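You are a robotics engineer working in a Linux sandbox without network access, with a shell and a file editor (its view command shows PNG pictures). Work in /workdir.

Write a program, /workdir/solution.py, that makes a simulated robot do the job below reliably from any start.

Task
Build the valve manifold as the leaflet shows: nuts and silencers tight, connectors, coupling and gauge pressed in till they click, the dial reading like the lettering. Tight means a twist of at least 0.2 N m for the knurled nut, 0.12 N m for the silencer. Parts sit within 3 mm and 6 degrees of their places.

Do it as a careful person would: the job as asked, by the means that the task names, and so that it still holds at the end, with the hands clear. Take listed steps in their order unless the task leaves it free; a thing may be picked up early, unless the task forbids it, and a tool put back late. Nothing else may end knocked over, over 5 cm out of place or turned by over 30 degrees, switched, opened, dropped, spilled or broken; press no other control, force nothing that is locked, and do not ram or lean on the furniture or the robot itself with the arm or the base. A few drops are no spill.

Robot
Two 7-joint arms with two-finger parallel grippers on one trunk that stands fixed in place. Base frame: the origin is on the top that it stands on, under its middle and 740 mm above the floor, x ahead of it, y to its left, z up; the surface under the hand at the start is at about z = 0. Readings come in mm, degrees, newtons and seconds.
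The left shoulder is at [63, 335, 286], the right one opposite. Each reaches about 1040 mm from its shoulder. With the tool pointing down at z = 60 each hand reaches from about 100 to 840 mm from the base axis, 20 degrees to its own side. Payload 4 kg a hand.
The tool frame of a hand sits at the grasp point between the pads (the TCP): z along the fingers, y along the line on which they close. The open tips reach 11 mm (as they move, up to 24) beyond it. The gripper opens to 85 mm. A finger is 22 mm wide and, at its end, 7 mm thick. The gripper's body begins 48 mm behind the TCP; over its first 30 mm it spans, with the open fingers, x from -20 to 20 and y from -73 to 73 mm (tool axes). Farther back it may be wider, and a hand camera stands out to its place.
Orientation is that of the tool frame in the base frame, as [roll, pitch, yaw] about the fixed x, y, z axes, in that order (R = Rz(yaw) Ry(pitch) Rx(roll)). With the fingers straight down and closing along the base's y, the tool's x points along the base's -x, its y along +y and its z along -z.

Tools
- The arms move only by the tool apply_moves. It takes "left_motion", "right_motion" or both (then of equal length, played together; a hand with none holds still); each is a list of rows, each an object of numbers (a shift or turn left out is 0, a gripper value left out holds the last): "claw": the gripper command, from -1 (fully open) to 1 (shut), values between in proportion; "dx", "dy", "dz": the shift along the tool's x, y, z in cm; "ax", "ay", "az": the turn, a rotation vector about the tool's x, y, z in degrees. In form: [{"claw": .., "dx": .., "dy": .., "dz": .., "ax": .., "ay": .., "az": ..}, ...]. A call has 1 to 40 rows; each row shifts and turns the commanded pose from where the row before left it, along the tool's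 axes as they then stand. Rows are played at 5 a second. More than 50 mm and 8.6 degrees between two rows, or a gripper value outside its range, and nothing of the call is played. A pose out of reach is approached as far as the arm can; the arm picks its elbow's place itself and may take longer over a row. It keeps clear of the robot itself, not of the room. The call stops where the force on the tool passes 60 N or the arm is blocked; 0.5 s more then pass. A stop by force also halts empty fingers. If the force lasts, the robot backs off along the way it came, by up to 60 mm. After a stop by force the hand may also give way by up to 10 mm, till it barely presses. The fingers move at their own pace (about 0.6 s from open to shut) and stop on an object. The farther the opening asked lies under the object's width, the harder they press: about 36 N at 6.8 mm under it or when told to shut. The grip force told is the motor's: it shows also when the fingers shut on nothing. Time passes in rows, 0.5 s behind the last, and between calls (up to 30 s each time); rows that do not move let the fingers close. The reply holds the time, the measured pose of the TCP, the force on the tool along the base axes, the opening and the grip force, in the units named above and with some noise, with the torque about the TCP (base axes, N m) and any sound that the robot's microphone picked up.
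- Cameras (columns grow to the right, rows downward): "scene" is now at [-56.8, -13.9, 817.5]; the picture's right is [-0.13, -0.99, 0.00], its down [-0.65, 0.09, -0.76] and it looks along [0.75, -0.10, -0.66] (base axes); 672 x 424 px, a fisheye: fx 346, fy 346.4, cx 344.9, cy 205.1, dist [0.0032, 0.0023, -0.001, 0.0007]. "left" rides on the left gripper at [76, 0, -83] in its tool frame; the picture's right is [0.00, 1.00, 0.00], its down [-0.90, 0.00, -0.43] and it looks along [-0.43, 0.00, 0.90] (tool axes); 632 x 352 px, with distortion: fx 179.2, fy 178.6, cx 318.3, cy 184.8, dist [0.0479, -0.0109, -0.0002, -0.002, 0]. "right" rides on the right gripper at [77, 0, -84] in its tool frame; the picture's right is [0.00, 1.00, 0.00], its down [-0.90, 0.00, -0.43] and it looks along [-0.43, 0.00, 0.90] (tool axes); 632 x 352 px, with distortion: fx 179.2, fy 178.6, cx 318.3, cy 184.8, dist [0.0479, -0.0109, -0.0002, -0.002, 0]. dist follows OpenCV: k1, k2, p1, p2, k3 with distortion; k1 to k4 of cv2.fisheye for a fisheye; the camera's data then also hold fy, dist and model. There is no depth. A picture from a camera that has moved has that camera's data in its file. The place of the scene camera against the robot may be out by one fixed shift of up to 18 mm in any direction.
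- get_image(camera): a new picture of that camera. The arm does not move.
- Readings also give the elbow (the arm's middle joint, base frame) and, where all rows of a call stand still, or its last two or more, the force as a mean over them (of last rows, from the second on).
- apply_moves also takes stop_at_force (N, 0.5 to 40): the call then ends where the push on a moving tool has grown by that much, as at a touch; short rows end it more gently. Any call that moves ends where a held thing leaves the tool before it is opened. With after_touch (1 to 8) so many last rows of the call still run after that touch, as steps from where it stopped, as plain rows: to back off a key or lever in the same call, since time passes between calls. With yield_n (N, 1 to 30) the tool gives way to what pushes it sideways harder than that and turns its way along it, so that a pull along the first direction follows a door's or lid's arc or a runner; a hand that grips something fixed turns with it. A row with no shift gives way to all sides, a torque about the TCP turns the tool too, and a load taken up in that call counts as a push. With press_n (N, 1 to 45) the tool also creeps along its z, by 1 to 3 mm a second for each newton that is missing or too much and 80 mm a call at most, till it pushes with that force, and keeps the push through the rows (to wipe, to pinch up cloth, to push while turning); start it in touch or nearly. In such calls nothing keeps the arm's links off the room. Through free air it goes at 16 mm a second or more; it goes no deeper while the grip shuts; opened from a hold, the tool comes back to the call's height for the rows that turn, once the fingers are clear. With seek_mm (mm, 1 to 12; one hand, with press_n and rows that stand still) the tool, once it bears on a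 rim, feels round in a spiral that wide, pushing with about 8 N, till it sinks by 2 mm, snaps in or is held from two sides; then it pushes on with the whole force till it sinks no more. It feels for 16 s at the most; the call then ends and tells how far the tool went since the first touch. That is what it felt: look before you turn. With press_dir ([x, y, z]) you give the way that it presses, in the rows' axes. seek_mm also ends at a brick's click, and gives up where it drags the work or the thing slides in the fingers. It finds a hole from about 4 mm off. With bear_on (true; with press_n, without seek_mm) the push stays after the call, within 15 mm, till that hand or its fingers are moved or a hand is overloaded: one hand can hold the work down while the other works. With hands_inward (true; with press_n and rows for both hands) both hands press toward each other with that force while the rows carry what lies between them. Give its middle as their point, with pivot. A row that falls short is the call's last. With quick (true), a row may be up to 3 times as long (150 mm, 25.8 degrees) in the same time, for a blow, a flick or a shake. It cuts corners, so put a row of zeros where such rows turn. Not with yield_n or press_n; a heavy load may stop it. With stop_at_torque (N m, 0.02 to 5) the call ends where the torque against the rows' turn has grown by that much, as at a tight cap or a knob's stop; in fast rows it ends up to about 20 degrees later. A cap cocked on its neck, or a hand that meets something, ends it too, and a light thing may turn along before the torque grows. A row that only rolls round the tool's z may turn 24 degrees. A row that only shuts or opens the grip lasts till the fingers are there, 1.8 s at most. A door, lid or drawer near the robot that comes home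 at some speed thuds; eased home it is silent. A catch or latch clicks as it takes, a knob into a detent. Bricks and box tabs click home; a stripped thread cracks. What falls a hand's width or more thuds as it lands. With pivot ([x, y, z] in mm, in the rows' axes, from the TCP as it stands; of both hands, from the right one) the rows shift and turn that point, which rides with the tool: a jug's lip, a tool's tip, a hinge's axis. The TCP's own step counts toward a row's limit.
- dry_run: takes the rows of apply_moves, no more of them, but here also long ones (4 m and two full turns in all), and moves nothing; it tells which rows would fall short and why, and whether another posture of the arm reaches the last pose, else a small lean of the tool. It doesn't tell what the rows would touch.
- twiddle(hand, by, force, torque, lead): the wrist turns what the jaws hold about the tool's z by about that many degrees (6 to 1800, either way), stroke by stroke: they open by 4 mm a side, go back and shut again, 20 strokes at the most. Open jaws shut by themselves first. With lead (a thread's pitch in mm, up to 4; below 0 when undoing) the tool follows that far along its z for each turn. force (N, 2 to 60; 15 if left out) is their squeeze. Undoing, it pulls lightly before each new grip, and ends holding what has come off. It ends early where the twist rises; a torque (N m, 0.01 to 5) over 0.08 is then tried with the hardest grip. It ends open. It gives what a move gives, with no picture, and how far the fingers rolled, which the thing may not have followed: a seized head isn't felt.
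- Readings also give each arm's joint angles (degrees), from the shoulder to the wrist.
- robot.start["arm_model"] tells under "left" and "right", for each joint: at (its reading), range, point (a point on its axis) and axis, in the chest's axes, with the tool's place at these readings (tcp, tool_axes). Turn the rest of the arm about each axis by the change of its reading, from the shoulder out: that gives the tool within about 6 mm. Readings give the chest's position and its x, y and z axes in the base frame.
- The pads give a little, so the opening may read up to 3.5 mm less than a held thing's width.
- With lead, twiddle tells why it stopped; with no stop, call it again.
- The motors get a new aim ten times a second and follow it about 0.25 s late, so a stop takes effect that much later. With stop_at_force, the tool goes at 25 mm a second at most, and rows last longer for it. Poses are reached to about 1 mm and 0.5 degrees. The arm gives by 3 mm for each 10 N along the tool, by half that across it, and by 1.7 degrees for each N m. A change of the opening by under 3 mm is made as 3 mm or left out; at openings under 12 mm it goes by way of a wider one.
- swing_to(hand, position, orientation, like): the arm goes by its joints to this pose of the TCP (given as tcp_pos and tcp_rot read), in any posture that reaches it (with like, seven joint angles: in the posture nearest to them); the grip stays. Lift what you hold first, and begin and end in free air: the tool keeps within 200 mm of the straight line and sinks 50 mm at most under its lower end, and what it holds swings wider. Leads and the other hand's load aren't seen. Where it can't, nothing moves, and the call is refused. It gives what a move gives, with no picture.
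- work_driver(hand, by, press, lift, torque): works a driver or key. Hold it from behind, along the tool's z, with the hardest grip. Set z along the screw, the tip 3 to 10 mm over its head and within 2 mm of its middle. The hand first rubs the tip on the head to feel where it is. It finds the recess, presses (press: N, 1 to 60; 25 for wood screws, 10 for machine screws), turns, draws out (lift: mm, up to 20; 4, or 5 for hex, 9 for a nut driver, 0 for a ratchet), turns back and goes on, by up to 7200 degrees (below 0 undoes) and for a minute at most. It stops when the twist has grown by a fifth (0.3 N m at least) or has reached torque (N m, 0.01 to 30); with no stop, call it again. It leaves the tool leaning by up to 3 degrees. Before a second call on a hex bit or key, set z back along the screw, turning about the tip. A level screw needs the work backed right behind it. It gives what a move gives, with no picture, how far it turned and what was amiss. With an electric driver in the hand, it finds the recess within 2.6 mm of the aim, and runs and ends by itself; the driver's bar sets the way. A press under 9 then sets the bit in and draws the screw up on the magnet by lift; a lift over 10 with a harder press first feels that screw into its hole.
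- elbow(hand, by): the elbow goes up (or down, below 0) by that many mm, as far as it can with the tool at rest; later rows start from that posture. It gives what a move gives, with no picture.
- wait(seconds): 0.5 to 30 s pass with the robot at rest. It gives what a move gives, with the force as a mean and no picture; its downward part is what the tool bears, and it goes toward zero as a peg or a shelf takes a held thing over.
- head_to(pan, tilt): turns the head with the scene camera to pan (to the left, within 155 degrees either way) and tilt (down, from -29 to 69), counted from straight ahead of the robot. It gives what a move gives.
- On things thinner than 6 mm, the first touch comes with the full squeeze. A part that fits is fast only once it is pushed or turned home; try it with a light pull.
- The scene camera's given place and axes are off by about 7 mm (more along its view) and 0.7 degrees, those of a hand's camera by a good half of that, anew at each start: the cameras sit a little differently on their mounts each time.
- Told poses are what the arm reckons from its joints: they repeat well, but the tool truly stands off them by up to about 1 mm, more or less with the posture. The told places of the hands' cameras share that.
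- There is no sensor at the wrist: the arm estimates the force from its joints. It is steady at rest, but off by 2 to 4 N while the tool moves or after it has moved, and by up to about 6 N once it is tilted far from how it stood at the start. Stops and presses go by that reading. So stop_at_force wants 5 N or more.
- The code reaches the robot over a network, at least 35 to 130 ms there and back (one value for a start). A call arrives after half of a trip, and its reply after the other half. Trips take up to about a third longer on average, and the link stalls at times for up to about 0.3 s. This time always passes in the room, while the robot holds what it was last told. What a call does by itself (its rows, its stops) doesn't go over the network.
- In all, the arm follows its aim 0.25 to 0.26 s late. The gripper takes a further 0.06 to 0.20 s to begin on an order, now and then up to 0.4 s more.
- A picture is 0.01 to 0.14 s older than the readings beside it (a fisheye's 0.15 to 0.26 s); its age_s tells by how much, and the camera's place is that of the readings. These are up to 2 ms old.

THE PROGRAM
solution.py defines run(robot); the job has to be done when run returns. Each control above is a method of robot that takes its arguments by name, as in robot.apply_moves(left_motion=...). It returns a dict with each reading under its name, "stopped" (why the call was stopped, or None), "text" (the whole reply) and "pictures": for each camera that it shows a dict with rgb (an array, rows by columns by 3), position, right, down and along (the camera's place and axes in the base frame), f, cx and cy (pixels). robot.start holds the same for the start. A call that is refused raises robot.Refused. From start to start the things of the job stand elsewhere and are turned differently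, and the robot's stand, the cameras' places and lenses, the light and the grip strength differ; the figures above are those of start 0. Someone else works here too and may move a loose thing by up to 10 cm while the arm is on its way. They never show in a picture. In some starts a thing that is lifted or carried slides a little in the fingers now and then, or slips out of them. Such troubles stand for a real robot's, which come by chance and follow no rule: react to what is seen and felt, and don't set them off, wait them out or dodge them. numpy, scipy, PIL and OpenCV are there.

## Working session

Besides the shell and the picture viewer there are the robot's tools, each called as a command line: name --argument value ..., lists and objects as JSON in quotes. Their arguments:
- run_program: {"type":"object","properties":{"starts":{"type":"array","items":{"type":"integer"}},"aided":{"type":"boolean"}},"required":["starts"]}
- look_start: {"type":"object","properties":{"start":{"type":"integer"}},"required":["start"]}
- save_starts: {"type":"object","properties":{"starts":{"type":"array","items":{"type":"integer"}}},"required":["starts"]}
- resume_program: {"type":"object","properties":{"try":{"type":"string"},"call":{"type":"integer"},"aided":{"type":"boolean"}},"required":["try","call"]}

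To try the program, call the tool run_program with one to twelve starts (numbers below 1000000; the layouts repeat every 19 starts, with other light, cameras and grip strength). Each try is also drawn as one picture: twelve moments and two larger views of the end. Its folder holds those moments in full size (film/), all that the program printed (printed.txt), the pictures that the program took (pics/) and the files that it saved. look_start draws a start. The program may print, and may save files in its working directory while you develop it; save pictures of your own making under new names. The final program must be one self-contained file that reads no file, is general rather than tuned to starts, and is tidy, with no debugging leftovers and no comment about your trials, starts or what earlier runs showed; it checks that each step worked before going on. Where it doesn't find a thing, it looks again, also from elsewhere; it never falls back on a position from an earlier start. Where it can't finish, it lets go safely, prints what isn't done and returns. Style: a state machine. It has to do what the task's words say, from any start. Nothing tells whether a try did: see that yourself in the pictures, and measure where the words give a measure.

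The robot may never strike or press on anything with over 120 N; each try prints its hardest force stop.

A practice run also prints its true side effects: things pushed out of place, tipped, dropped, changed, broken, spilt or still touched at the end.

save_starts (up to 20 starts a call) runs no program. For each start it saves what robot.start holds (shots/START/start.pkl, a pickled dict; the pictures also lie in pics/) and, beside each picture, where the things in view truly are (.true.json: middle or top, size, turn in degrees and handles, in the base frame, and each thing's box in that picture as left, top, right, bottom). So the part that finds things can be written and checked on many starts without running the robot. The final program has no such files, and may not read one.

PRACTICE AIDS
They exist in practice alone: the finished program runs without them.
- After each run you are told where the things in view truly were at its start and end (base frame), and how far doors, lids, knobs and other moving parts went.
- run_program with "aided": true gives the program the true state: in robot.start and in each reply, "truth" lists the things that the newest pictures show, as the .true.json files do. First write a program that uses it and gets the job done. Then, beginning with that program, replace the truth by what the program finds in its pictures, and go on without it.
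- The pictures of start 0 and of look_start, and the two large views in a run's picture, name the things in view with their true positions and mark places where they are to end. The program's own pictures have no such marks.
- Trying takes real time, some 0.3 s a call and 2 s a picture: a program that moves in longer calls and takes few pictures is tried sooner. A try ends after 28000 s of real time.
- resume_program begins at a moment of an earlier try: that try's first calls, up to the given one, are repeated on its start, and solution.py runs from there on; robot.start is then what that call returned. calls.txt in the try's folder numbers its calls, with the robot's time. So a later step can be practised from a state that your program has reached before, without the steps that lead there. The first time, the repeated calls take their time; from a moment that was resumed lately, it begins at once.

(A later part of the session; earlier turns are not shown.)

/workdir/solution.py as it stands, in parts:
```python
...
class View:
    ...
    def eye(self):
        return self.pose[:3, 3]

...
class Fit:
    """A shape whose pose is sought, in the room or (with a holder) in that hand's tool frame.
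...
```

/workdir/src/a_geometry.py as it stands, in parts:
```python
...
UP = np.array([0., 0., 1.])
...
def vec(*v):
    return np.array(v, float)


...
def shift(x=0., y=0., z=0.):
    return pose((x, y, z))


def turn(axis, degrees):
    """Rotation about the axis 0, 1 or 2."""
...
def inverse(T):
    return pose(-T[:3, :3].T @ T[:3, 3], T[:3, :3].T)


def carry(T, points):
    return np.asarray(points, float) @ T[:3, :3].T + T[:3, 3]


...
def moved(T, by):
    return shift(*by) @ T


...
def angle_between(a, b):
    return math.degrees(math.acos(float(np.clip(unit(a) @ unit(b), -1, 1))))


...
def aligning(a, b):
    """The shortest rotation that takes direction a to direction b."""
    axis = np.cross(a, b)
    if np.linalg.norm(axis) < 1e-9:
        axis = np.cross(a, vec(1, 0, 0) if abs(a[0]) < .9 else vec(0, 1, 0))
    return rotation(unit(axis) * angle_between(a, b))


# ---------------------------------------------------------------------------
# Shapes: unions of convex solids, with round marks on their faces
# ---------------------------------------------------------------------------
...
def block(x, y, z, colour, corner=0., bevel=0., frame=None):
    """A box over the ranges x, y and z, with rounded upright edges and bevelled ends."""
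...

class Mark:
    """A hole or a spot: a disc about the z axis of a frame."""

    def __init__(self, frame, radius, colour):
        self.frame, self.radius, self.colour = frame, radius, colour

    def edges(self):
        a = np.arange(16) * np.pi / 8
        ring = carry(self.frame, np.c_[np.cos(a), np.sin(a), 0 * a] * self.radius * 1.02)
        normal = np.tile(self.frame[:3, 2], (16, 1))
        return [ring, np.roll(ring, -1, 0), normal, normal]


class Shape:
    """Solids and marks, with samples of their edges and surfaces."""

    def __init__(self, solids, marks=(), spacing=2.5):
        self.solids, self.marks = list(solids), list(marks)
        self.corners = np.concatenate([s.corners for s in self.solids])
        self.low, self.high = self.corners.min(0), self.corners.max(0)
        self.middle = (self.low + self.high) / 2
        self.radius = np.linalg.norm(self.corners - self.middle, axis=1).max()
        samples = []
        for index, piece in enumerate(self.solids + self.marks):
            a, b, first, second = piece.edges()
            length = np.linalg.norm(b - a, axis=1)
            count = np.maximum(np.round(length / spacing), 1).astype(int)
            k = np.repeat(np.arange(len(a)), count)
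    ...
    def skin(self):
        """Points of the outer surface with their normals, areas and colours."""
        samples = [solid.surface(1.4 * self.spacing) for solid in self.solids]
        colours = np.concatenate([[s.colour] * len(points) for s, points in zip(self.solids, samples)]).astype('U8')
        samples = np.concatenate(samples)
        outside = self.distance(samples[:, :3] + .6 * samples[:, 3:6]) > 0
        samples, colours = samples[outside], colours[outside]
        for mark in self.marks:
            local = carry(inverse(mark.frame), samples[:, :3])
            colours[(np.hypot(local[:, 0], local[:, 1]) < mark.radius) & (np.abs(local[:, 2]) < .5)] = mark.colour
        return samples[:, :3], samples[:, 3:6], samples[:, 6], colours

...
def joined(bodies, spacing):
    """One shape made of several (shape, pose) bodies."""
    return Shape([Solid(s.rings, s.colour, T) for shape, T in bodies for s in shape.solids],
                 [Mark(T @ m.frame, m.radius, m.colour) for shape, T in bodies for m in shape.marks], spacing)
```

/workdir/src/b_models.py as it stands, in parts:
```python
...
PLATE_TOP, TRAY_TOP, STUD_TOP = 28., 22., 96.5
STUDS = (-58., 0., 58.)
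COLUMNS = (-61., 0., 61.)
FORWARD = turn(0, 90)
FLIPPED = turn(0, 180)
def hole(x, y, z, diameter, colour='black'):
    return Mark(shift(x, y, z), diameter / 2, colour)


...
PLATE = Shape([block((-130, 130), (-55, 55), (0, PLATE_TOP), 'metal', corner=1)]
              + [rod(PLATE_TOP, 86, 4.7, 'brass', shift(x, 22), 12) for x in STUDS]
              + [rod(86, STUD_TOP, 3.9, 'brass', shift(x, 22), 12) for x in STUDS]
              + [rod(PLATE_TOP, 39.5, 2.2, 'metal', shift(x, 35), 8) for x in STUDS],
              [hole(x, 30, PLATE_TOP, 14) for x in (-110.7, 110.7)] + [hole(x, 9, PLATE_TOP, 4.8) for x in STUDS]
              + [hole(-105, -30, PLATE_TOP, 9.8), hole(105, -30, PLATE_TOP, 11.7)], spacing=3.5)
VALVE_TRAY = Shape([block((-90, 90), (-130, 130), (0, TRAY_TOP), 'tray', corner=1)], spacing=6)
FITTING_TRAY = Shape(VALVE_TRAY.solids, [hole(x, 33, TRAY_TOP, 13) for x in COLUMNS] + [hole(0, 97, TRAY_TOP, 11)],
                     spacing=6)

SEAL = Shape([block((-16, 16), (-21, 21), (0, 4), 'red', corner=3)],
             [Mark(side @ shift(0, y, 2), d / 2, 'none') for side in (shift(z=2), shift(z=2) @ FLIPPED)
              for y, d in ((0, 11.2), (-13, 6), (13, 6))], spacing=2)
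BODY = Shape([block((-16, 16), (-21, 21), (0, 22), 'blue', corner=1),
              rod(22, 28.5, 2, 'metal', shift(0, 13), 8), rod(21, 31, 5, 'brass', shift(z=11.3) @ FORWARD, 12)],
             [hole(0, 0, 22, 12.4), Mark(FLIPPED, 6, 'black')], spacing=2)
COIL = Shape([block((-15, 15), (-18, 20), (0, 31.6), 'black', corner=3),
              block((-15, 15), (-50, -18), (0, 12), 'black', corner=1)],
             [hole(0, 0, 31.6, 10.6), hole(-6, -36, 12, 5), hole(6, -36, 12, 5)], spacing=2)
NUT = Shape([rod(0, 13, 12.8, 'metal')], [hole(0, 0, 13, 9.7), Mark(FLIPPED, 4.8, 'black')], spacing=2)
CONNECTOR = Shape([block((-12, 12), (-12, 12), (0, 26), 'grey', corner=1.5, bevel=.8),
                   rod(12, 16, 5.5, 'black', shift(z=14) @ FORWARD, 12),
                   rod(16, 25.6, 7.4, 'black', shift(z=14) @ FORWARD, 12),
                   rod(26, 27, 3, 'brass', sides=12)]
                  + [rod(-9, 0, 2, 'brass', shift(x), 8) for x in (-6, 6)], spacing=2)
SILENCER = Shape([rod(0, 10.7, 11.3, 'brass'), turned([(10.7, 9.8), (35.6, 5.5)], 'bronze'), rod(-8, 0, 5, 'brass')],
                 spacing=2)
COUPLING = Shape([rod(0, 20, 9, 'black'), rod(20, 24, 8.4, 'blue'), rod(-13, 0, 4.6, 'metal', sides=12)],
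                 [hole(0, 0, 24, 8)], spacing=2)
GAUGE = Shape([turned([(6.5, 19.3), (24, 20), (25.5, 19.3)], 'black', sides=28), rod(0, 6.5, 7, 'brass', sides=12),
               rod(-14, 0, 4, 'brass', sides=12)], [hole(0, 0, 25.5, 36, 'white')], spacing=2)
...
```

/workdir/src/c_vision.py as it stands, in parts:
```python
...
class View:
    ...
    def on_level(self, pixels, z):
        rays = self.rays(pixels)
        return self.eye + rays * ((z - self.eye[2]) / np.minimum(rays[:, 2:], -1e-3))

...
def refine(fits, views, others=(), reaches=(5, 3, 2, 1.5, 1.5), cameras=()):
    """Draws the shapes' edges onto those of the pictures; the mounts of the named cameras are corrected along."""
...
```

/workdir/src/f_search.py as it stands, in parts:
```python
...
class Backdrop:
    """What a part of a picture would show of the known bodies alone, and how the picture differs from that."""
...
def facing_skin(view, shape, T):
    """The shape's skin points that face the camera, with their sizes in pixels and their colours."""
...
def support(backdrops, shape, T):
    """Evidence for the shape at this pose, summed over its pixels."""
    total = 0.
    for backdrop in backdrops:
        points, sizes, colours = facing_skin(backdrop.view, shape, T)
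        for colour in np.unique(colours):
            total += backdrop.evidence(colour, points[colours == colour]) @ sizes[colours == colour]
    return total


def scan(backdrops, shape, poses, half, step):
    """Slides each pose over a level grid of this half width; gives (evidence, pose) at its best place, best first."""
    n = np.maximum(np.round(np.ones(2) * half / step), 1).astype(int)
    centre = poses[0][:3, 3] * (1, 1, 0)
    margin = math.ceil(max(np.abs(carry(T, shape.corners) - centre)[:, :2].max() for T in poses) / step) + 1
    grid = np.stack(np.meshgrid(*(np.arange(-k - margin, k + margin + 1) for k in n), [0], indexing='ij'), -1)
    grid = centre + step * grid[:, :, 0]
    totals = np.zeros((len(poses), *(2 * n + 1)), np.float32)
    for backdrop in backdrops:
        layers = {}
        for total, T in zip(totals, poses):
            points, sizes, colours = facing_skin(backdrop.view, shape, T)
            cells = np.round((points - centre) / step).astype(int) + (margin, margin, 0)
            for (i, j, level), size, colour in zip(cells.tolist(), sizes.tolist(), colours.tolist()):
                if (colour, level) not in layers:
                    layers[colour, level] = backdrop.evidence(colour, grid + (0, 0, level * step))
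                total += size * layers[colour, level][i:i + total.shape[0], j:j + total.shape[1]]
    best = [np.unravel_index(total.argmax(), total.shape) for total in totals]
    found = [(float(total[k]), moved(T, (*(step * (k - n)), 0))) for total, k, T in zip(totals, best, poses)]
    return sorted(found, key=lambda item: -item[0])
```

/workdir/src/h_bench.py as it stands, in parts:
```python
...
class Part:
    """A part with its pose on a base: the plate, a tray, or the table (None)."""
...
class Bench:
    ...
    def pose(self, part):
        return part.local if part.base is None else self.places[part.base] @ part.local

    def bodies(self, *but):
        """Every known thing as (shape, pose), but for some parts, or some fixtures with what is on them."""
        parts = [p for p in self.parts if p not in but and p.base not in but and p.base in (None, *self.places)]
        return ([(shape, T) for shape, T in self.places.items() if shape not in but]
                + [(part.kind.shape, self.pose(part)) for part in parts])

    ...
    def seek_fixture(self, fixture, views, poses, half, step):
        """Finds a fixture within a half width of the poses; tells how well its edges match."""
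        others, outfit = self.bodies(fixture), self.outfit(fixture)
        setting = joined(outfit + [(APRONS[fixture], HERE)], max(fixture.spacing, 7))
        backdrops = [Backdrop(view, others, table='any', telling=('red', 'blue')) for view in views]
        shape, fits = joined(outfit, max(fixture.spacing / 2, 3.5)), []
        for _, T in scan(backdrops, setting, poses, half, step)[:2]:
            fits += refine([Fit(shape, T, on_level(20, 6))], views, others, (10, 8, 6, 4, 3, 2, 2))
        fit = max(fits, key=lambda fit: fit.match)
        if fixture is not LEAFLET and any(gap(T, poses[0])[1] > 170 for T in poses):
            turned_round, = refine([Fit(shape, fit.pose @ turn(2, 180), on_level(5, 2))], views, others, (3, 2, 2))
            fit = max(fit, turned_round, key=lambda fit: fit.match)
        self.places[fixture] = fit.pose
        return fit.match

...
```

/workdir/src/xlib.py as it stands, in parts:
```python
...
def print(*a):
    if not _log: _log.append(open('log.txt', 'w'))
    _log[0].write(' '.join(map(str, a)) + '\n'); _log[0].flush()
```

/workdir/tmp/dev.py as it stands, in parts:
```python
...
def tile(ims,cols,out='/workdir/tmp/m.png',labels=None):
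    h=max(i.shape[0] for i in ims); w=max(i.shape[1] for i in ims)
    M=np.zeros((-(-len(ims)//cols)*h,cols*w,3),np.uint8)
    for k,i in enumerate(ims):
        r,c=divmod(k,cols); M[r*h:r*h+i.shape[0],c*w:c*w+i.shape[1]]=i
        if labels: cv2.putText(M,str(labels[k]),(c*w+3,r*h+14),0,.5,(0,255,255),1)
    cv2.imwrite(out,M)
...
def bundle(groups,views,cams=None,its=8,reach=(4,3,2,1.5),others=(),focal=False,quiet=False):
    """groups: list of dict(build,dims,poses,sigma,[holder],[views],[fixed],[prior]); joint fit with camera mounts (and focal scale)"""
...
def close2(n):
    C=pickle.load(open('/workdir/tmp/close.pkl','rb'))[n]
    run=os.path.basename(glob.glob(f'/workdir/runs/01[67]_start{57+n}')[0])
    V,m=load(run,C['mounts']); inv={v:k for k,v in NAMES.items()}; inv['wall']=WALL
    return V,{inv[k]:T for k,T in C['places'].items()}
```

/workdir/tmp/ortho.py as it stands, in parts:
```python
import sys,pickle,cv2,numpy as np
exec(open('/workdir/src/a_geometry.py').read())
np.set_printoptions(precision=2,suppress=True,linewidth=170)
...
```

View /workdir/tmp/m.png

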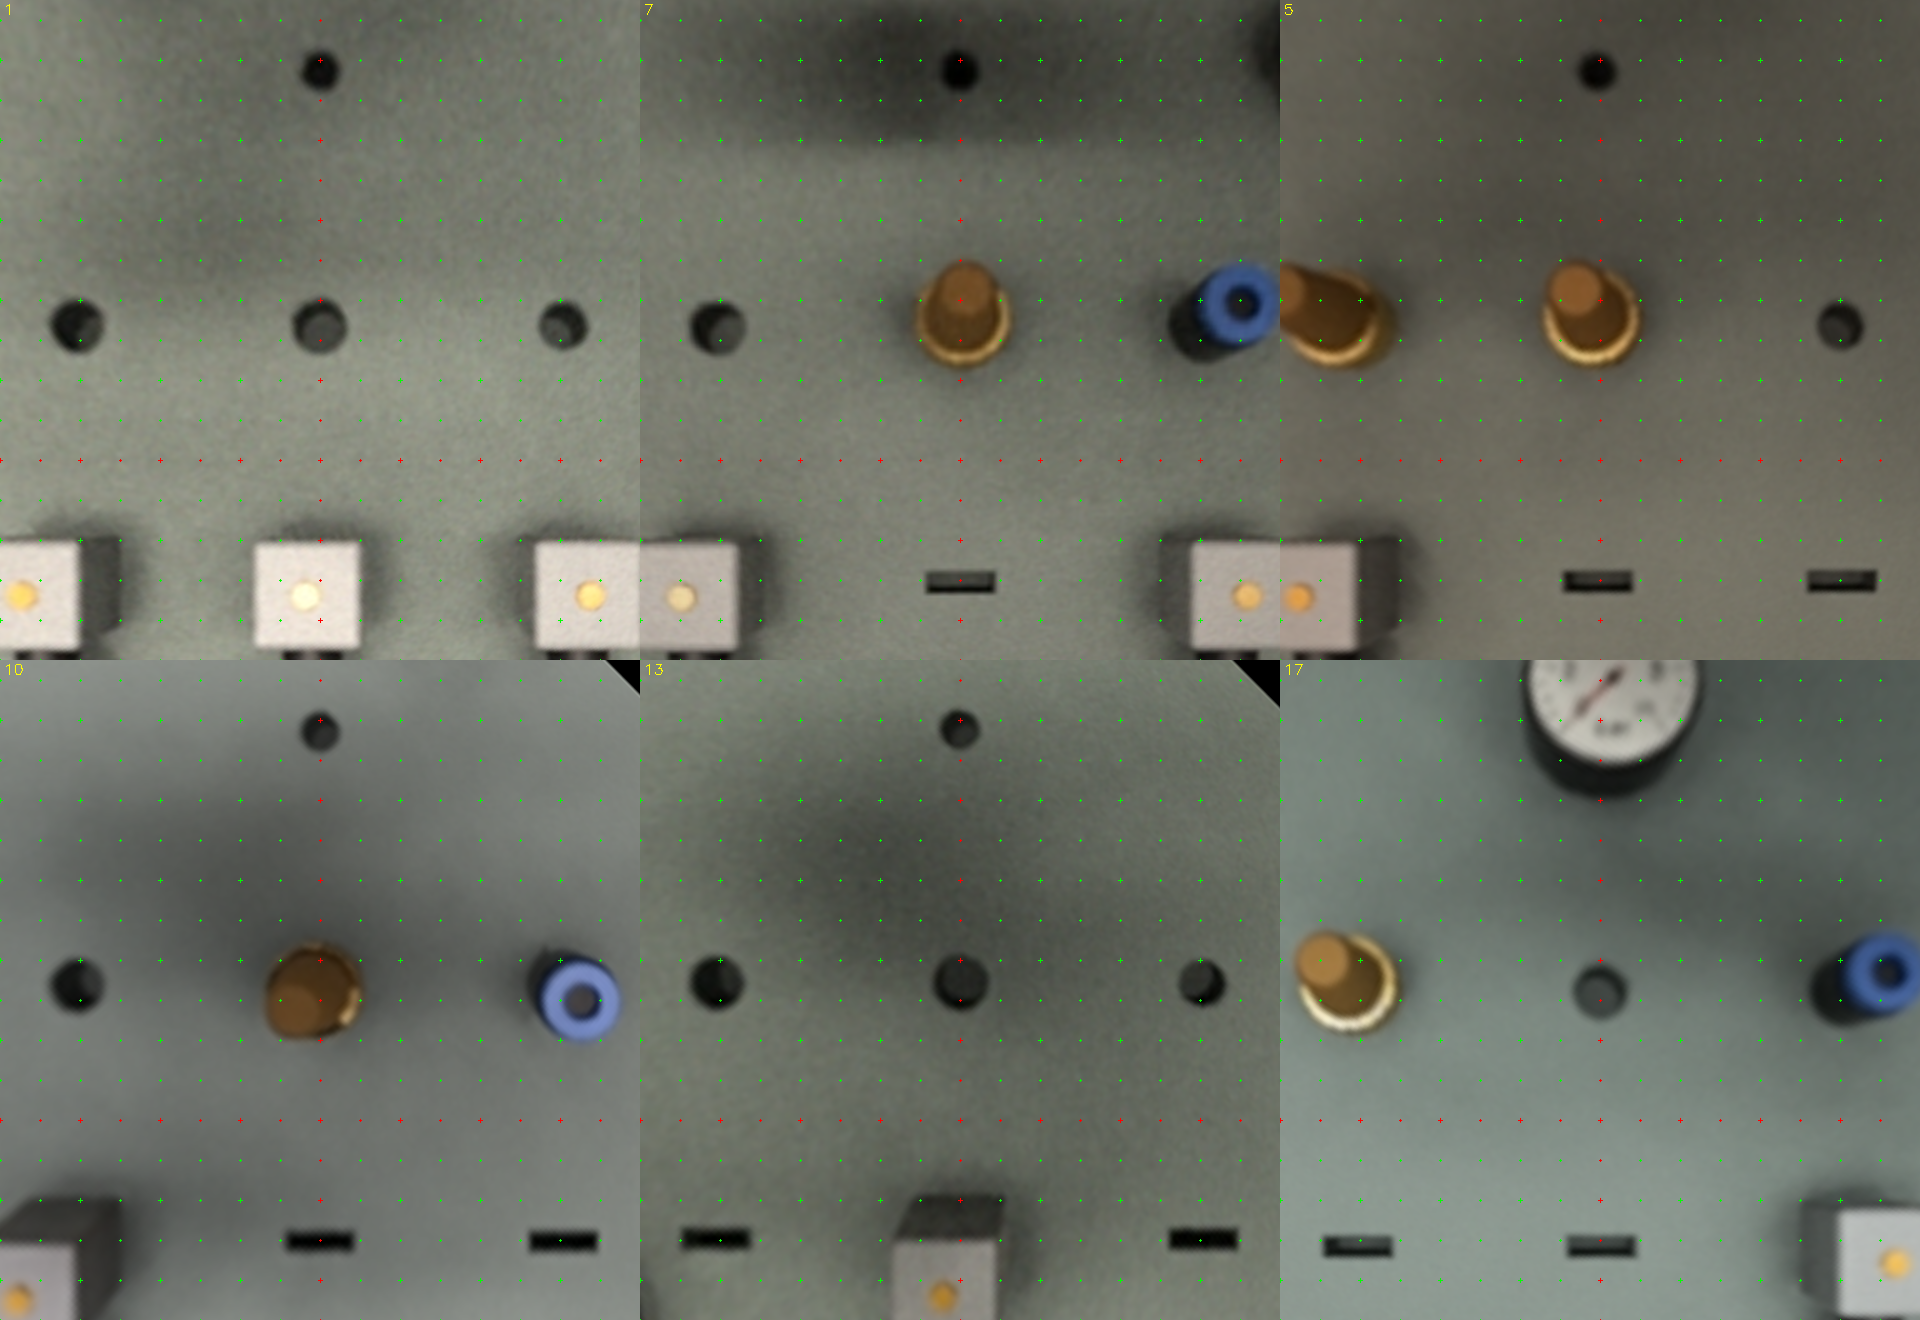

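```bash
cd /workdir; python - <<'EOF'
import re
p='src/a_geometry.py'; s=open(p).read()
a=s.index('class Mark:'); b=s.index('class Shape:')
s=s[:a]+'''class Mark:
    """A hole or a spot: a disc or a rectangle in the x-y plane of a frame."""

    def __init__(self, frame, outline, colour):
        self.frame, self.outline, self.colour = frame, np.array(outline, float), colour

    def edges(self):
        ring = carry(self.frame, np.c_[self.outline, np.zeros(len(self.outline))])
        normal = np.tile(self.frame[:3, 2], (len(ring), 1))
        return [ring, np.roll(ring, -1, 0), normal, normal]

    def covers(self, points):
        local = np.abs(carry(inverse(self.frame), points))
        return ((local < np.r_[self.outline.max(0), .5]).all(1)
                & (np.hypot(*local[:, :2].T) < np.hypot(*self.outline[0])))


def disc(frame, diameter, colour='black'):
    a = np.arange(16) * np.pi / 8
    return Mark(frame, .51 * diameter * np.c_[np.cos(a), np.sin(a)], colour)


def slot(frame, length, width):
    return Mark(frame, vec((1, 1), (-1, 1), (-1, -1), (1, -1)) * (length / 2, width / 2), 'black')


'''+s[b:]
s=s.replace('''            local = carry(inverse(mark.frame), samples[:, :3])
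            colours[(np.hypot(local[:, 0], local[:, 1]) < mark.radius) & (np.abs(local[:, 2]) < .5)] = mark.colour
''','''            colours[mark.covers(samples[:, :3])] = mark.colour
''')
s=s.replace("Mark(T @ m.frame, m.radius, m.colour)","Mark(T @ m.frame, m.outline, m.colour)")
s=s.replace("with round marks on their faces","with marks on their faces")
open(p,'w').write(s)
p='src/b_models.py'; s=open(p).read()
s=s.replace("return Mark(shift(x, y, z), diameter / 2, colour)","return disc(shift(x, y, z), diameter, colour)")
s=s.replace("Mark(side @ shift(0, y, 2), d / 2, 'none')","disc(side @ shift(0, y, 2), d, 'none')")
s=s.replace("Mark(FLIPPED, 6, 'black')","disc(FLIPPED, 12)").replace("Mark(FLIPPED, 4.8, 'black')","disc(FLIPPED, 9.6)")
open(p,'w').write(s)
EOF
cat > tmp/u1.py <<'EOF'
exec(open('/workdir/tmp/dev.py').read())
def build(d):
    return Shape([block((-d['w'],d['w']),(-d['l'],d['l']),(0,22),'tray',corner=1)],
      [hole(x,d['ys'],22,d['ds']) for x in (-d['p'],0)]+[hole(d['p'],d['yc'],22,d['dc']),hole(0,d['yg'],22,d['dg'])]+[slot(shift(x,d['yk'],22),d['sl'],d['sw']) for x in (-d['p'],0,d['p'])],spacing=2.77)
for n in (1,5,7,10,13,17,18):
    V,P=close2(n); W=[v for v in V if v.tag in('B','Bc')]
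    B=P[FITTING_TRAY]
    G=[dict(build=build,dims=dict(w=90,l=130,p=60.7,ys=33,ds=13.3,yc=33,dc=11.5,yg=97,dg=9.6,yk=-30.7,sl=17.2,sw=5.2),poses=[B],sigma=on_level(2,1)),
       dict(build=lambda d:NUT,dims={},poses=[B@shift(x,-104.7,22) for x in COLUMNS],sigma=on_level(2,.1))]
    bundle(G,W,reach=(3,2,1.5,1.5),its=5,quiet=True)
    print(n,{k:round(v,1) for k,v in G[0]['dims'].items()},[ (inverse(G[0]['poses'][0])@T)[:2,3].round(1) for T in G[1]['poses']])
EOF
python tmp/u1.py | sed 's/np.float64//g'
```

```text
med r 0.439
1 {'w': (90.0), 'l': (129.8), 'p': (60.7), 'ys': (33.5), 'ds': (12.8), 'yc': (33.6), 'dc': (11.5), 'yg': (97.2), 'dg': (8.7), 'yk': (-31.5), 'sl': (17.8), 'sw': (4.8)} [array([ -61.4, -103.3]), array([   0.1, -104. ]), array([  61.1, -104.1])]
med r 0.289
5 {'w': (90.0), 'l': (129.9), 'p': (60.6), 'ys': (33.0), 'ds': (12.5), 'yc': (33.7), 'dc': (10.9), 'yg': (97.7), 'dg': (8.7), 'yk': (-29.8), 'sl': (16.9), 'sw': (4.8)} [array([ -61.6, -103.1]), array([  -0.1, -102.8]), array([  61. , -102.9])]
med r 0.26
7 {'w': (89.8), 'l': (130.0), 'p': (60.4), 'ys': (33.8), 'ds': (13.1), 'yc': (32.1), 'dc': (12.4), 'yg': (97.5), 'dg': (8.4), 'yk': (-30.1), 'sl': (17.0), 'sw': (5.4)} [array([ -61. , -103.3]), array([  -0.1, -103.5]), array([  60.8, -103.5])]
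med r 0.282
10 {'w': (89.9), 'l': (129.7), 'p': (60.8), 'ys': (34.3), 'ds': (12.2), 'yc': (32.7), 'dc': (11.0), 'yg': (97.7), 'dg': (8.9), 'yk': (-29.9), 'sl': (16.6), 'sw': (4.2)} [array([ -61.1, -102.9]), array([   0. , -102.7]), array([  61. , -102.8])]
med r 0.249
13 {'w': (89.8), 'l': (129.7), 'p': (60.6), 'ys': (34.0), 'ds': (12.4), 'yc': (34.5), 'dc': (10.9), 'yg': (97.8), 'dg': (9.2), 'yk': (-29.6), 'sl': (16.8), 'sw': (4.4)} [array([ -61. , -102.6]), array([   0.2, -102.7]), array([  60.6, -102.9])]
med r 0.29
17 {'w': (89.6), 'l': (128.6), 'p': (60.7), 'ys': (33.1), 'ds': (12.8), 'yc': (34.7), 'dc': (12.6), 'yg': (96.7), 'dg': (9.1), 'yk': (-30.7), 'sl': (16.7), 'sw': (4.7)} [array([ -60.8, -103.9]), array([  -0.3, -103.7]), array([  60.9, -103.4])]
med r 0.305
18 {'w': (89.6), 'l': (129.3), 'p': (60.8), 'ys': (33.6), 'ds': (13.0), 'yc': (33.4), 'dc': (12.1), 'yg': (97.1), 'dg': (10.4), 'yk': (-30.5), 'sl': (16.8), 'sw': (4.9)} [array([ -60.7, -103.3]), array([   0.1, -103.1]), array([  60.7, -103.4])]
```

```bash
cd /workdir; cat > tmp/u1.py <<'EOF'
exec(open('/workdir/tmp/dev.py').read())
ims=[];lab=[]
for n in (0,1,7,16):
    V,P=close2(n)
    W=[v for v in V if v.tag in('A',)]
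    if not W: continue
    ims+=[cv2.resize(np.ascontiguousarray(W[-1].rgb[:,120:520,::-1]),None,fx=2,fy=2,interpolation=cv2.INTER_CUBIC)];lab.append(n)
tile(ims,2,labels=lab)
EOF
python tmp/u1.py
```

```text
(no output)
```

View /workdir/tmp/m.png

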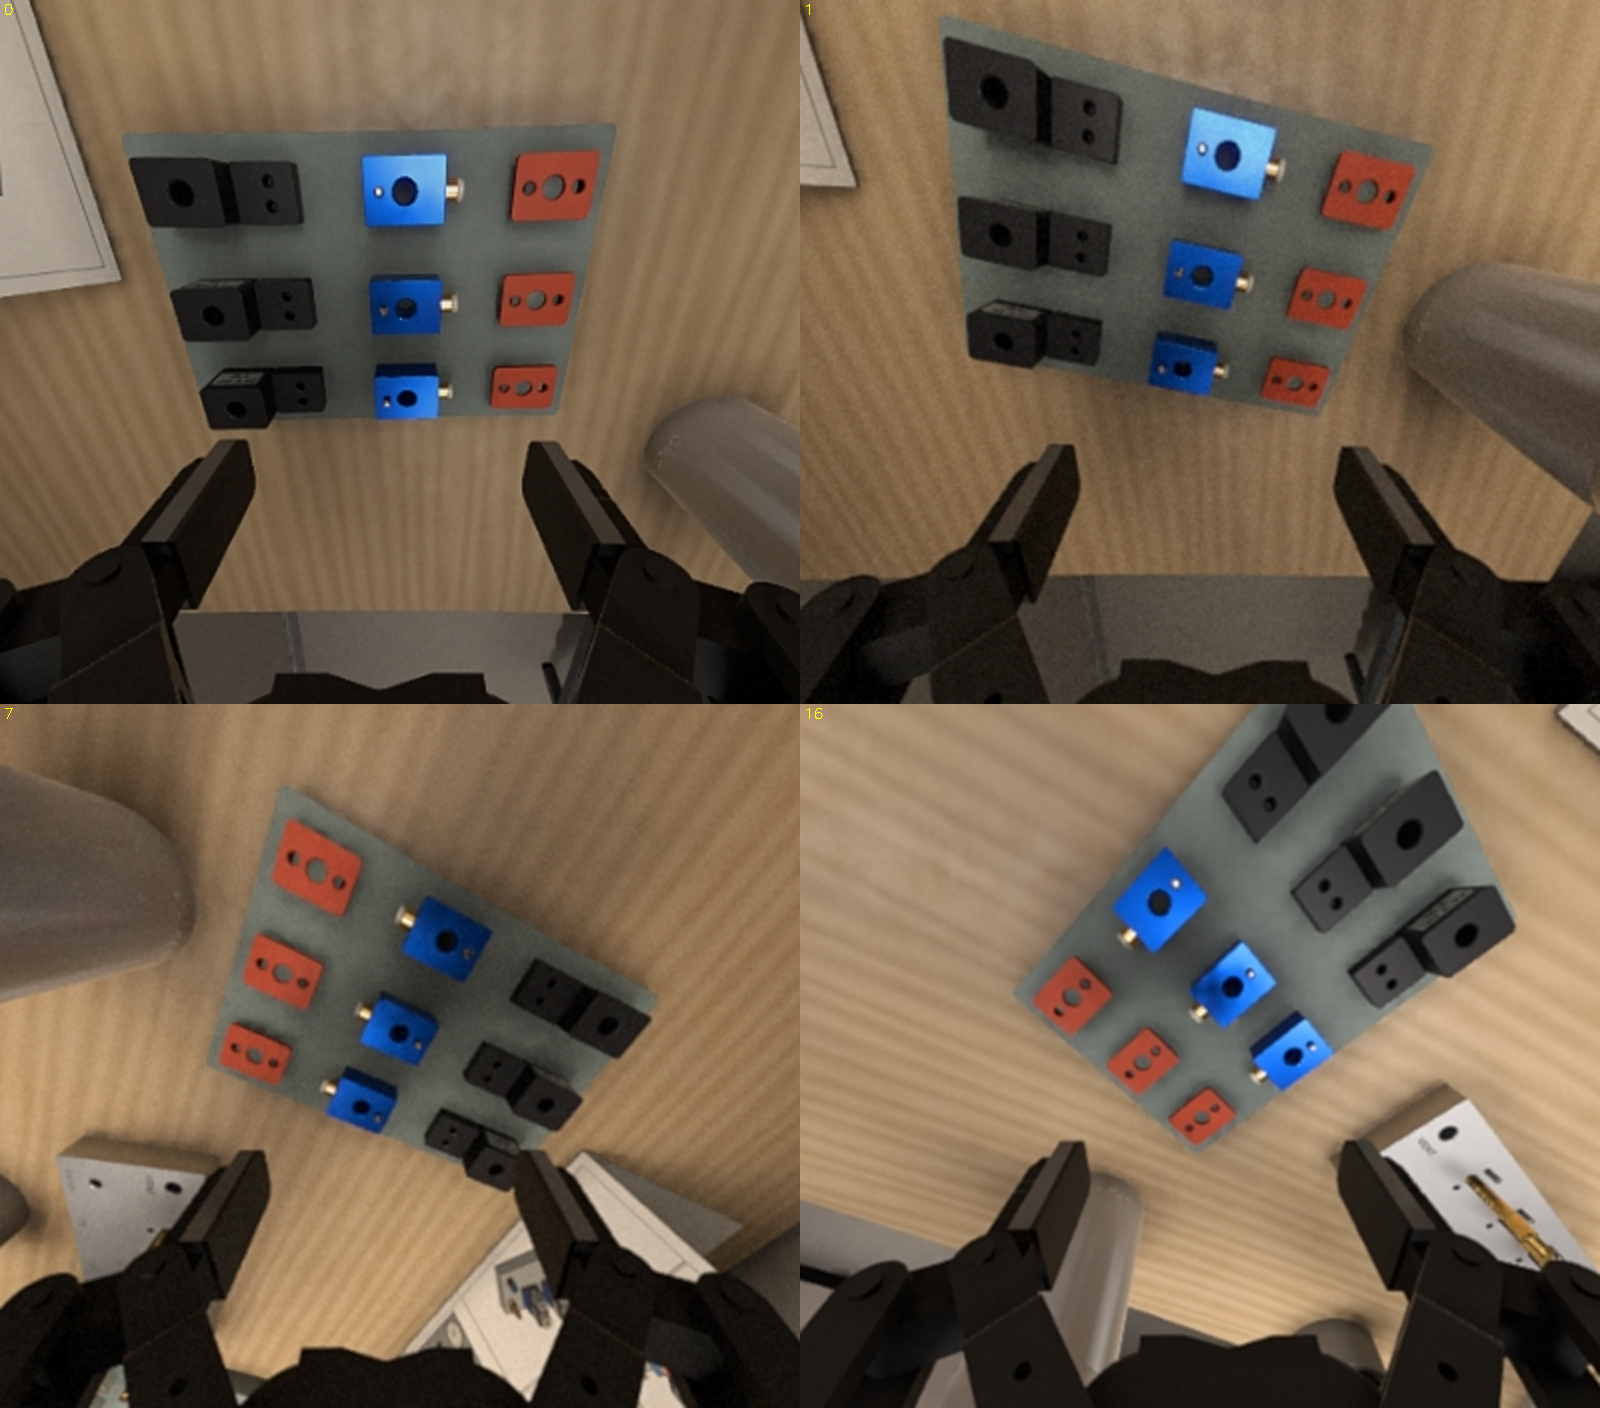

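```bash
cd /workdir; python - <<'EOF'
p='src/b_models.py'; s=open(p).read()
s=s.replace("COLUMNS = (-61., 0., 61.)","COLUMNS = (-60.8, 0., 60.8)")
a=s.index("FITTING_TRAY = "); b=s.index("SEAL = Shape")
s=s[:a]+'''FITTING_TRAY = Shape(VALVE_TRAY.solids,
                     [hole(x, 33.5, TRAY_TOP, d) for x, d in zip(COLUMNS, (12.8, 12.8, 11.2))]
                     + [hole(0, 97.5, TRAY_TOP, 9)] + [slot(shift(x, -30.3, TRAY_TOP), 17, 4.8) for x in COLUMNS],
                     spacing=6)

'''+s[b:]
open(p,'w').write(s)

p='src/f_search.py'; s=open(p).read()
a=s.index("def scan(")
s=s[:a]+'''def scan(backdrops, shape, poses, half, step):
    """Slides each pose over a level grid of this half width; gives the evidence and the shifts of the grid."""
    n = np.maximum(np.round(np.ones(2) * half / step), 1).astype(int)
    centre = poses[0][:3, 3] * (1, 1, 0)
    margin = math.ceil(max(np.abs(carry(T, shape.corners) - centre)[:, :2].max() for T in poses) / step) + 1
    grid = step * np.stack(np.meshgrid(*(np.arange(-k - margin, k + margin + 1) for k in n), [0], indexing='ij'), -1)
    totals = np.zeros((len(poses), *(2 * n + 1)), np.float32)
    for backdrop in backdrops:
        layers = {}
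        for total, T in zip(totals, poses):
            points, sizes, colours = facing_skin(backdrop.view, shape, T)
            cells = np.round((points - centre) / step).astype(int) + (margin, margin, 0)
            for (i, j, level), size, colour in zip(cells.tolist(), sizes.tolist(), colours.tolist()):
                if (colour, level) not in layers:
                    layers[colour, level] = backdrop.evidence(colour, centre + grid[:, :, 0] + (0, 0, level * step))
                total += size * layers[colour, level][i:i + total.shape[0], j:j + total.shape[1]]
    return totals.reshape(len(poses), -1), grid[margin:-margin, margin:-margin].reshape(-1, 3)


def best_poses(backdrops, shape, poses, half, step):
    """Each of the poses at its likeliest place within the half width, the likeliest first."""
    totals, shifts = scan(backdrops, shape, poses, half, step)
    return [moved(poses[i], shifts[totals[i].argmax()]) for i in np.argsort(-totals.max(1))]


def best_places(backdrops, shape, poses, half, step, count):
    """The likeliest poses at a number of places that lie apart."""
    totals, shifts = scan(backdrops, shape, poses, half, step)
    evidence, found = totals.max(0), []
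    while len(found) < count and evidence.max() > 0:
        k = evidence.argmax()
        found.append(moved(poses[totals[:, k].argmax()], shifts[k]))
        evidence[np.linalg.norm(shifts - shifts[k], axis=1) < 30] = 0
    return found
'''
s=s.replace('''    """Evidence for the shape at this pose, summed over its pixels."""
    total = 0.
''','''    """Evidence for the shape at this pose, summed over its pixels, and the number of these."""
    total = count = 0.
''').replace('''            total += backdrop.evidence(colour, points[colours == colour]) @ sizes[colours == colour]
    return total
''','''            evidence = backdrop.evidence(colour, points[colours == colour])
            total += evidence @ sizes[colours == colour]
            count += (evidence != 0) @ sizes[colours == colour]
    return total, count
''')
open(p,'w').write(s)
p='src/h_bench.py'; s=open(p).read()
s=s.replace("for _, T in scan(backdrops, setting, poses, half, step)[:2]:","for T in best_poses(backdrops, setting, poses, half, step)[:2]:")
open(p,'w').write(s)
EOF
cat > src/g_kinds.py <<'EOF'


# ---------------------------------------------------------------------------
# The kinds of parts: how they lie, how they are held, where they belong
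# ---------------------------------------------------------------------------

SIDES = [sign * axis for axis in np.eye(3) for sign in (1, -1)]


def tipped(degrees):
    """The direction that is up in a round part whose axis leans by this angle."""
    return turn(0, -degrees)[:3, 2]


class Grip:
    """The pads close along an axis of the part, on faces that overlap within a box."""

    def __init__(self, axis, x, y, z, cost=0.):
        self.axis, self.cost = axis, cost
        self.low, self.high = vec(x, y, z).T
        self.width = (self.high - self.low)[axis]


class Place:
    """Where a part can stand on a fixture."""

    def __init__(self, base, local):
        self.base, self.local = base, local


class Kind:
    """rests are the directions that are up when the part lies still; a round part is the same all about its z."""

    def __init__(self, name, shape, grips, rests, pockets, seats, is_round=False):
        self.name, self.shape, self.grips, self.rests = name, shape, grips, rests
        self.pockets, self.seats, self.is_round = pockets, seats, is_round

    def lying(self, up, yaw=0., level=0.):
        """The pose in which the part touches a level with this direction up and its middle over the origin."""
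        T = turn(2, yaw) @ pose(R=aligning(up, UP))
        x, y, _ = carry(T, self.shape.middle)
        return moved(T, (-x, -y, level - carry(T, self.shape.corners)[:, 2].min()))

    def ways_to_lie(self, step, level=0.):
        """Poses for every rest, and for ways to lean, at yaws this step apart."""
        others = [tipped(a) for a in (0, 25, 50, 180)] if self.is_round else SIDES
        ups = self.rests + [up for up in others if all(angle_between(up, rest) > 5 for rest in self.rests)]
        return [[self.lying(up, yaw, level) for yaw in range(0, 360, 360 if self.is_round and abs(up[2]) > .99 else step)]
                for up in ups]


def places(base, xs, y, z):
    return [Place(base, shift(x, y, z)) for x in xs]


RIGHT, LEFT, BACK, FRONT, TOP, BOTTOM = SIDES
SILENCERS = Kind('silencer', SILENCER,
                 [Grip(0, (-11.4, 11.4), (-1, 1), (0, 10.7)), Grip(2, (-4, 4), (-4, 4), (-8, 35.6), 30)],
                 [tipped(100)], places(FITTING_TRAY, COLUMNS[:2], 33.5, TRAY_TOP),
                 places(PLATE, (-110.7, 110.7), 30, PLATE_TOP), is_round=True)
SEALS = Kind('seal plate', SEAL,
             [Grip(0, (-16, 16), (-18, 18), (0, 4)), Grip(1, (-13, 13), (-21, 21), (0, 4))],
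             [TOP, BOTTOM], places(VALVE_TRAY, COLUMNS, -98.7, 29), places(PLATE, STUDS, 22, PLATE_TOP))
BODIES = Kind('valve body', BODY,
              [Grip(0, (-16, 16), (-21, 21), (0, 22)), Grip(1, (-4, 4), (-31, 21), (7, 15), 20),
               Grip(2, (-16, 16), (-21, 9), (0, 22))],
              [TOP, RIGHT, LEFT, FRONT], places(VALVE_TRAY, COLUMNS, -18.5, TRAY_TOP), places(PLATE, STUDS, 22, 32))
COILS = Kind('coil', COIL,
             [Grip(0, (-15, 15), (-16, 18), (0, 31.6)), Grip(1, (-13, 13), (-50, 20), (0, 12), 20),
              Grip(2, (-15, 15), (-18, 20), (0, 31.6))],
             [TOP, RIGHT, LEFT, FRONT], places(VALVE_TRAY, COLUMNS, 89.4, TRAY_TOP), places(PLATE, STUDS, 22, 54))
NUTS = Kind('knurled nut', NUT, [Grip(0, (-12.5, 12.5), (-1, 1), (0, 13)), Grip(2, (-9, 9), (-9, 9), (0, 13))],
            [TOP, tipped(90)], places(FITTING_TRAY, COLUMNS, -103.3, TRAY_TOP), places(PLATE, STUDS, 22, 85.6),
            is_round=True)
CONNECTORS = Kind('connector', CONNECTOR,
                  [Grip(0, (-12, 12), (-11, 11), (1, 25)), Grip(1, (-5, 5), (-25.6, 12), (9, 19), 10),
                   Grip(2, (-7, 7), (-2, 2), (-9, 27), 40)],
                  [RIGHT, LEFT, FRONT], places(FITTING_TRAY, COLUMNS, -30.3, TRAY_TOP), places(PLATE, STUDS, -14, 66))
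GAUGES = Kind('gauge', GAUGE, [Grip(0, (-20, 20), (-1, 1), (7, 24)), Grip(2, (-3, 3), (-3, 3), (-14, 25.5), 30)],
              [tipped(90), BOTTOM], places(FITTING_TRAY, [0], 97.5, TRAY_TOP), places(PLATE, [-105], -30, PLATE_TOP),
              is_round=True)
COUPLINGS = Kind('coupling', COUPLING,
                 [Grip(0, (-9.4, 9.4), (-1, 1), (0, 20)), Grip(2, (-4, 4), (-4, 4), (-13, 24), 30)],
                 [tipped(90), BOTTOM], places(FITTING_TRAY, COLUMNS[2:], 33.5, TRAY_TOP),
                 places(PLATE, [105], -30, PLATE_TOP), is_round=True)
KINDS = (SILENCERS, SEALS, BODIES, COILS, NUTS, CONNECTORS, GAUGES, COUPLINGS)
EOF
cat > tmp/f1.py <<'EOF'
exec(open('/workdir/tmp/dev.py').read())
def mkbench(P):
    b=Bench(); b.places=dict(P)
    for k in (SEALS,BODIES,COILS,NUTS): b.parts+=[Part(k,p.base,p.local) for p in k.pockets]
    return b
if __name__=='__main__':
  for n in range(19):
    V,P=close2(n); b=mkbench(P); W=[v for v in V if v.tag in('B','plate')]
    t=time.time(); bd=[Backdrop(v,b.bodies()) for v in W]; line=f'{n:2d} {len(W)} {time.time()-t:.1f}'
    for k in (SILENCERS,CONNECTORS,GAUGES,COUPLINGS):
        line+=' | '+k.name[:4]
        for p in k.pockets:
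            T=P[p.base]@p.local; e,c=support(bd,k.shape,T); f,=refine([Fit(k.shape,T,on_level(1,1))],W,b.bodies(),(2,1.5))
            line+=f' {e/max(c,1):5.2f}/{f.match:.2f}'
    print(line)
EOF
python tmp/f1.py
```

```text
 0 8 1.2 | sile -2.99/0.11 -2.99/0.09 | conn -1.53/0.04 -1.52/0.01  0.88/0.80 | gaug  2.31/0.86 | coup -2.62/0.10
 1 8 1.1 | sile -3.00/0.13 -3.00/0.10 | conn  0.65/0.67  0.65/0.67  0.80/0.67 | gaug -2.09/0.10 | coup -2.80/0.12
 2 8 1.1 | sile -3.00/0.10 -3.00/0.09 | conn -1.51/0.09  0.58/0.86  0.57/0.92 | gaug  2.09/0.74 | coup -2.72/0.08
 3 8 1.0 | sile -2.97/0.13  1.56/0.85 | conn -1.54/0.06  0.90/0.85  0.94/0.84 | gaug -2.37/0.10 | coup  0.65/0.84
 4 8 1.1 | sile  1.39/0.64 -3.00/0.08 | conn  0.70/0.65 -1.73/0.04  0.74/0.61 | gaug  2.12/0.62 | coup -2.85/0.16
 5 8 1.1 | sile  1.79/0.83  1.61/0.78 | conn  0.54/0.91 -1.72/0.03 -1.71/0.03 | gaug -2.16/0.05 | coup -2.86/0.12
 6 7 0.8 | sile  1.51/0.50  1.63/0.58 | conn  0.13/0.56 -1.53/0.04 -1.48/0.09 | gaug -2.25/0.03 | coup -2.86/0.14
 7 8 1.0 | sile -3.00/0.09  1.28/0.78 | conn  0.86/0.89 -1.56/0.06  0.85/0.84 | gaug -2.17/0.07 | coup  0.59/0.86
 8 8 1.2 | sile -2.99/0.12  1.54/0.79 | conn  0.79/0.83 -1.66/0.01  0.80/0.88 | gaug  1.90/0.81 | coup -2.77/0.09
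 9 7 0.9 | sile -2.99/0.08  2.30/0.82 | conn  0.47/0.90  0.53/0.87  0.67/0.91 | gaug -2.37/0.05 | coup -2.70/0.16
10 8 1.1 | sile -3.00/0.10  1.64/0.81 | conn  0.76/0.88 -1.64/0.01 -1.69/0.01 | gaug -2.27/0.09 | coup  0.54/0.84
11 8 1.1 | sile  1.66/0.81 -2.99/0.08 | conn  0.88/0.83 -1.58/0.01  0.92/0.73 | gaug -2.12/0.10 | coup -2.76/0.12
12 8 1.0 | sile -2.97/0.12  2.07/0.86 | conn -1.41/0.08  0.76/0.88  0.79/0.85 | gaug -2.13/0.18 | coup -2.63/0.10
13 8 1.3 | sile -2.99/0.10 -2.99/0.09 | conn -1.56/0.08  0.65/0.82 -1.43/0.04 | gaug -2.40/0.06 | coup -2.70/0.08
14 8 1.2 | sile -3.00/0.12  1.13/0.74 | conn  0.56/0.78  0.57/0.79  0.76/0.78 | gaug -2.15/0.05 | coup  0.12/0.75
15 8 1.1 | sile -2.99/0.09 -2.99/0.10 | conn -1.66/0.01 -1.70/0.01  0.98/0.83 | gaug -2.39/0.08 | coup -2.68/0.11
16 8 1.2 | sile -3.00/0.11  1.29/0.81 | conn  0.60/0.80  0.69/0.77  0.92/0.81 | gaug  2.12/0.84 | coup  0.26/0.86
17 8 1.2 | sile  0.93/0.65 -3.00/0.07 | conn -1.62/0.05 -1.57/0.01  0.56/0.64 | gaug  2.11/0.70 | coup  0.01/0.74
18 8 1.3 | sile -2.99/0.07  1.36/0.82 | conn -1.55/0.03 -1.60/0.02  0.92/0.74 | gaug  1.55/0.81 | coup  0.34/0.80
```

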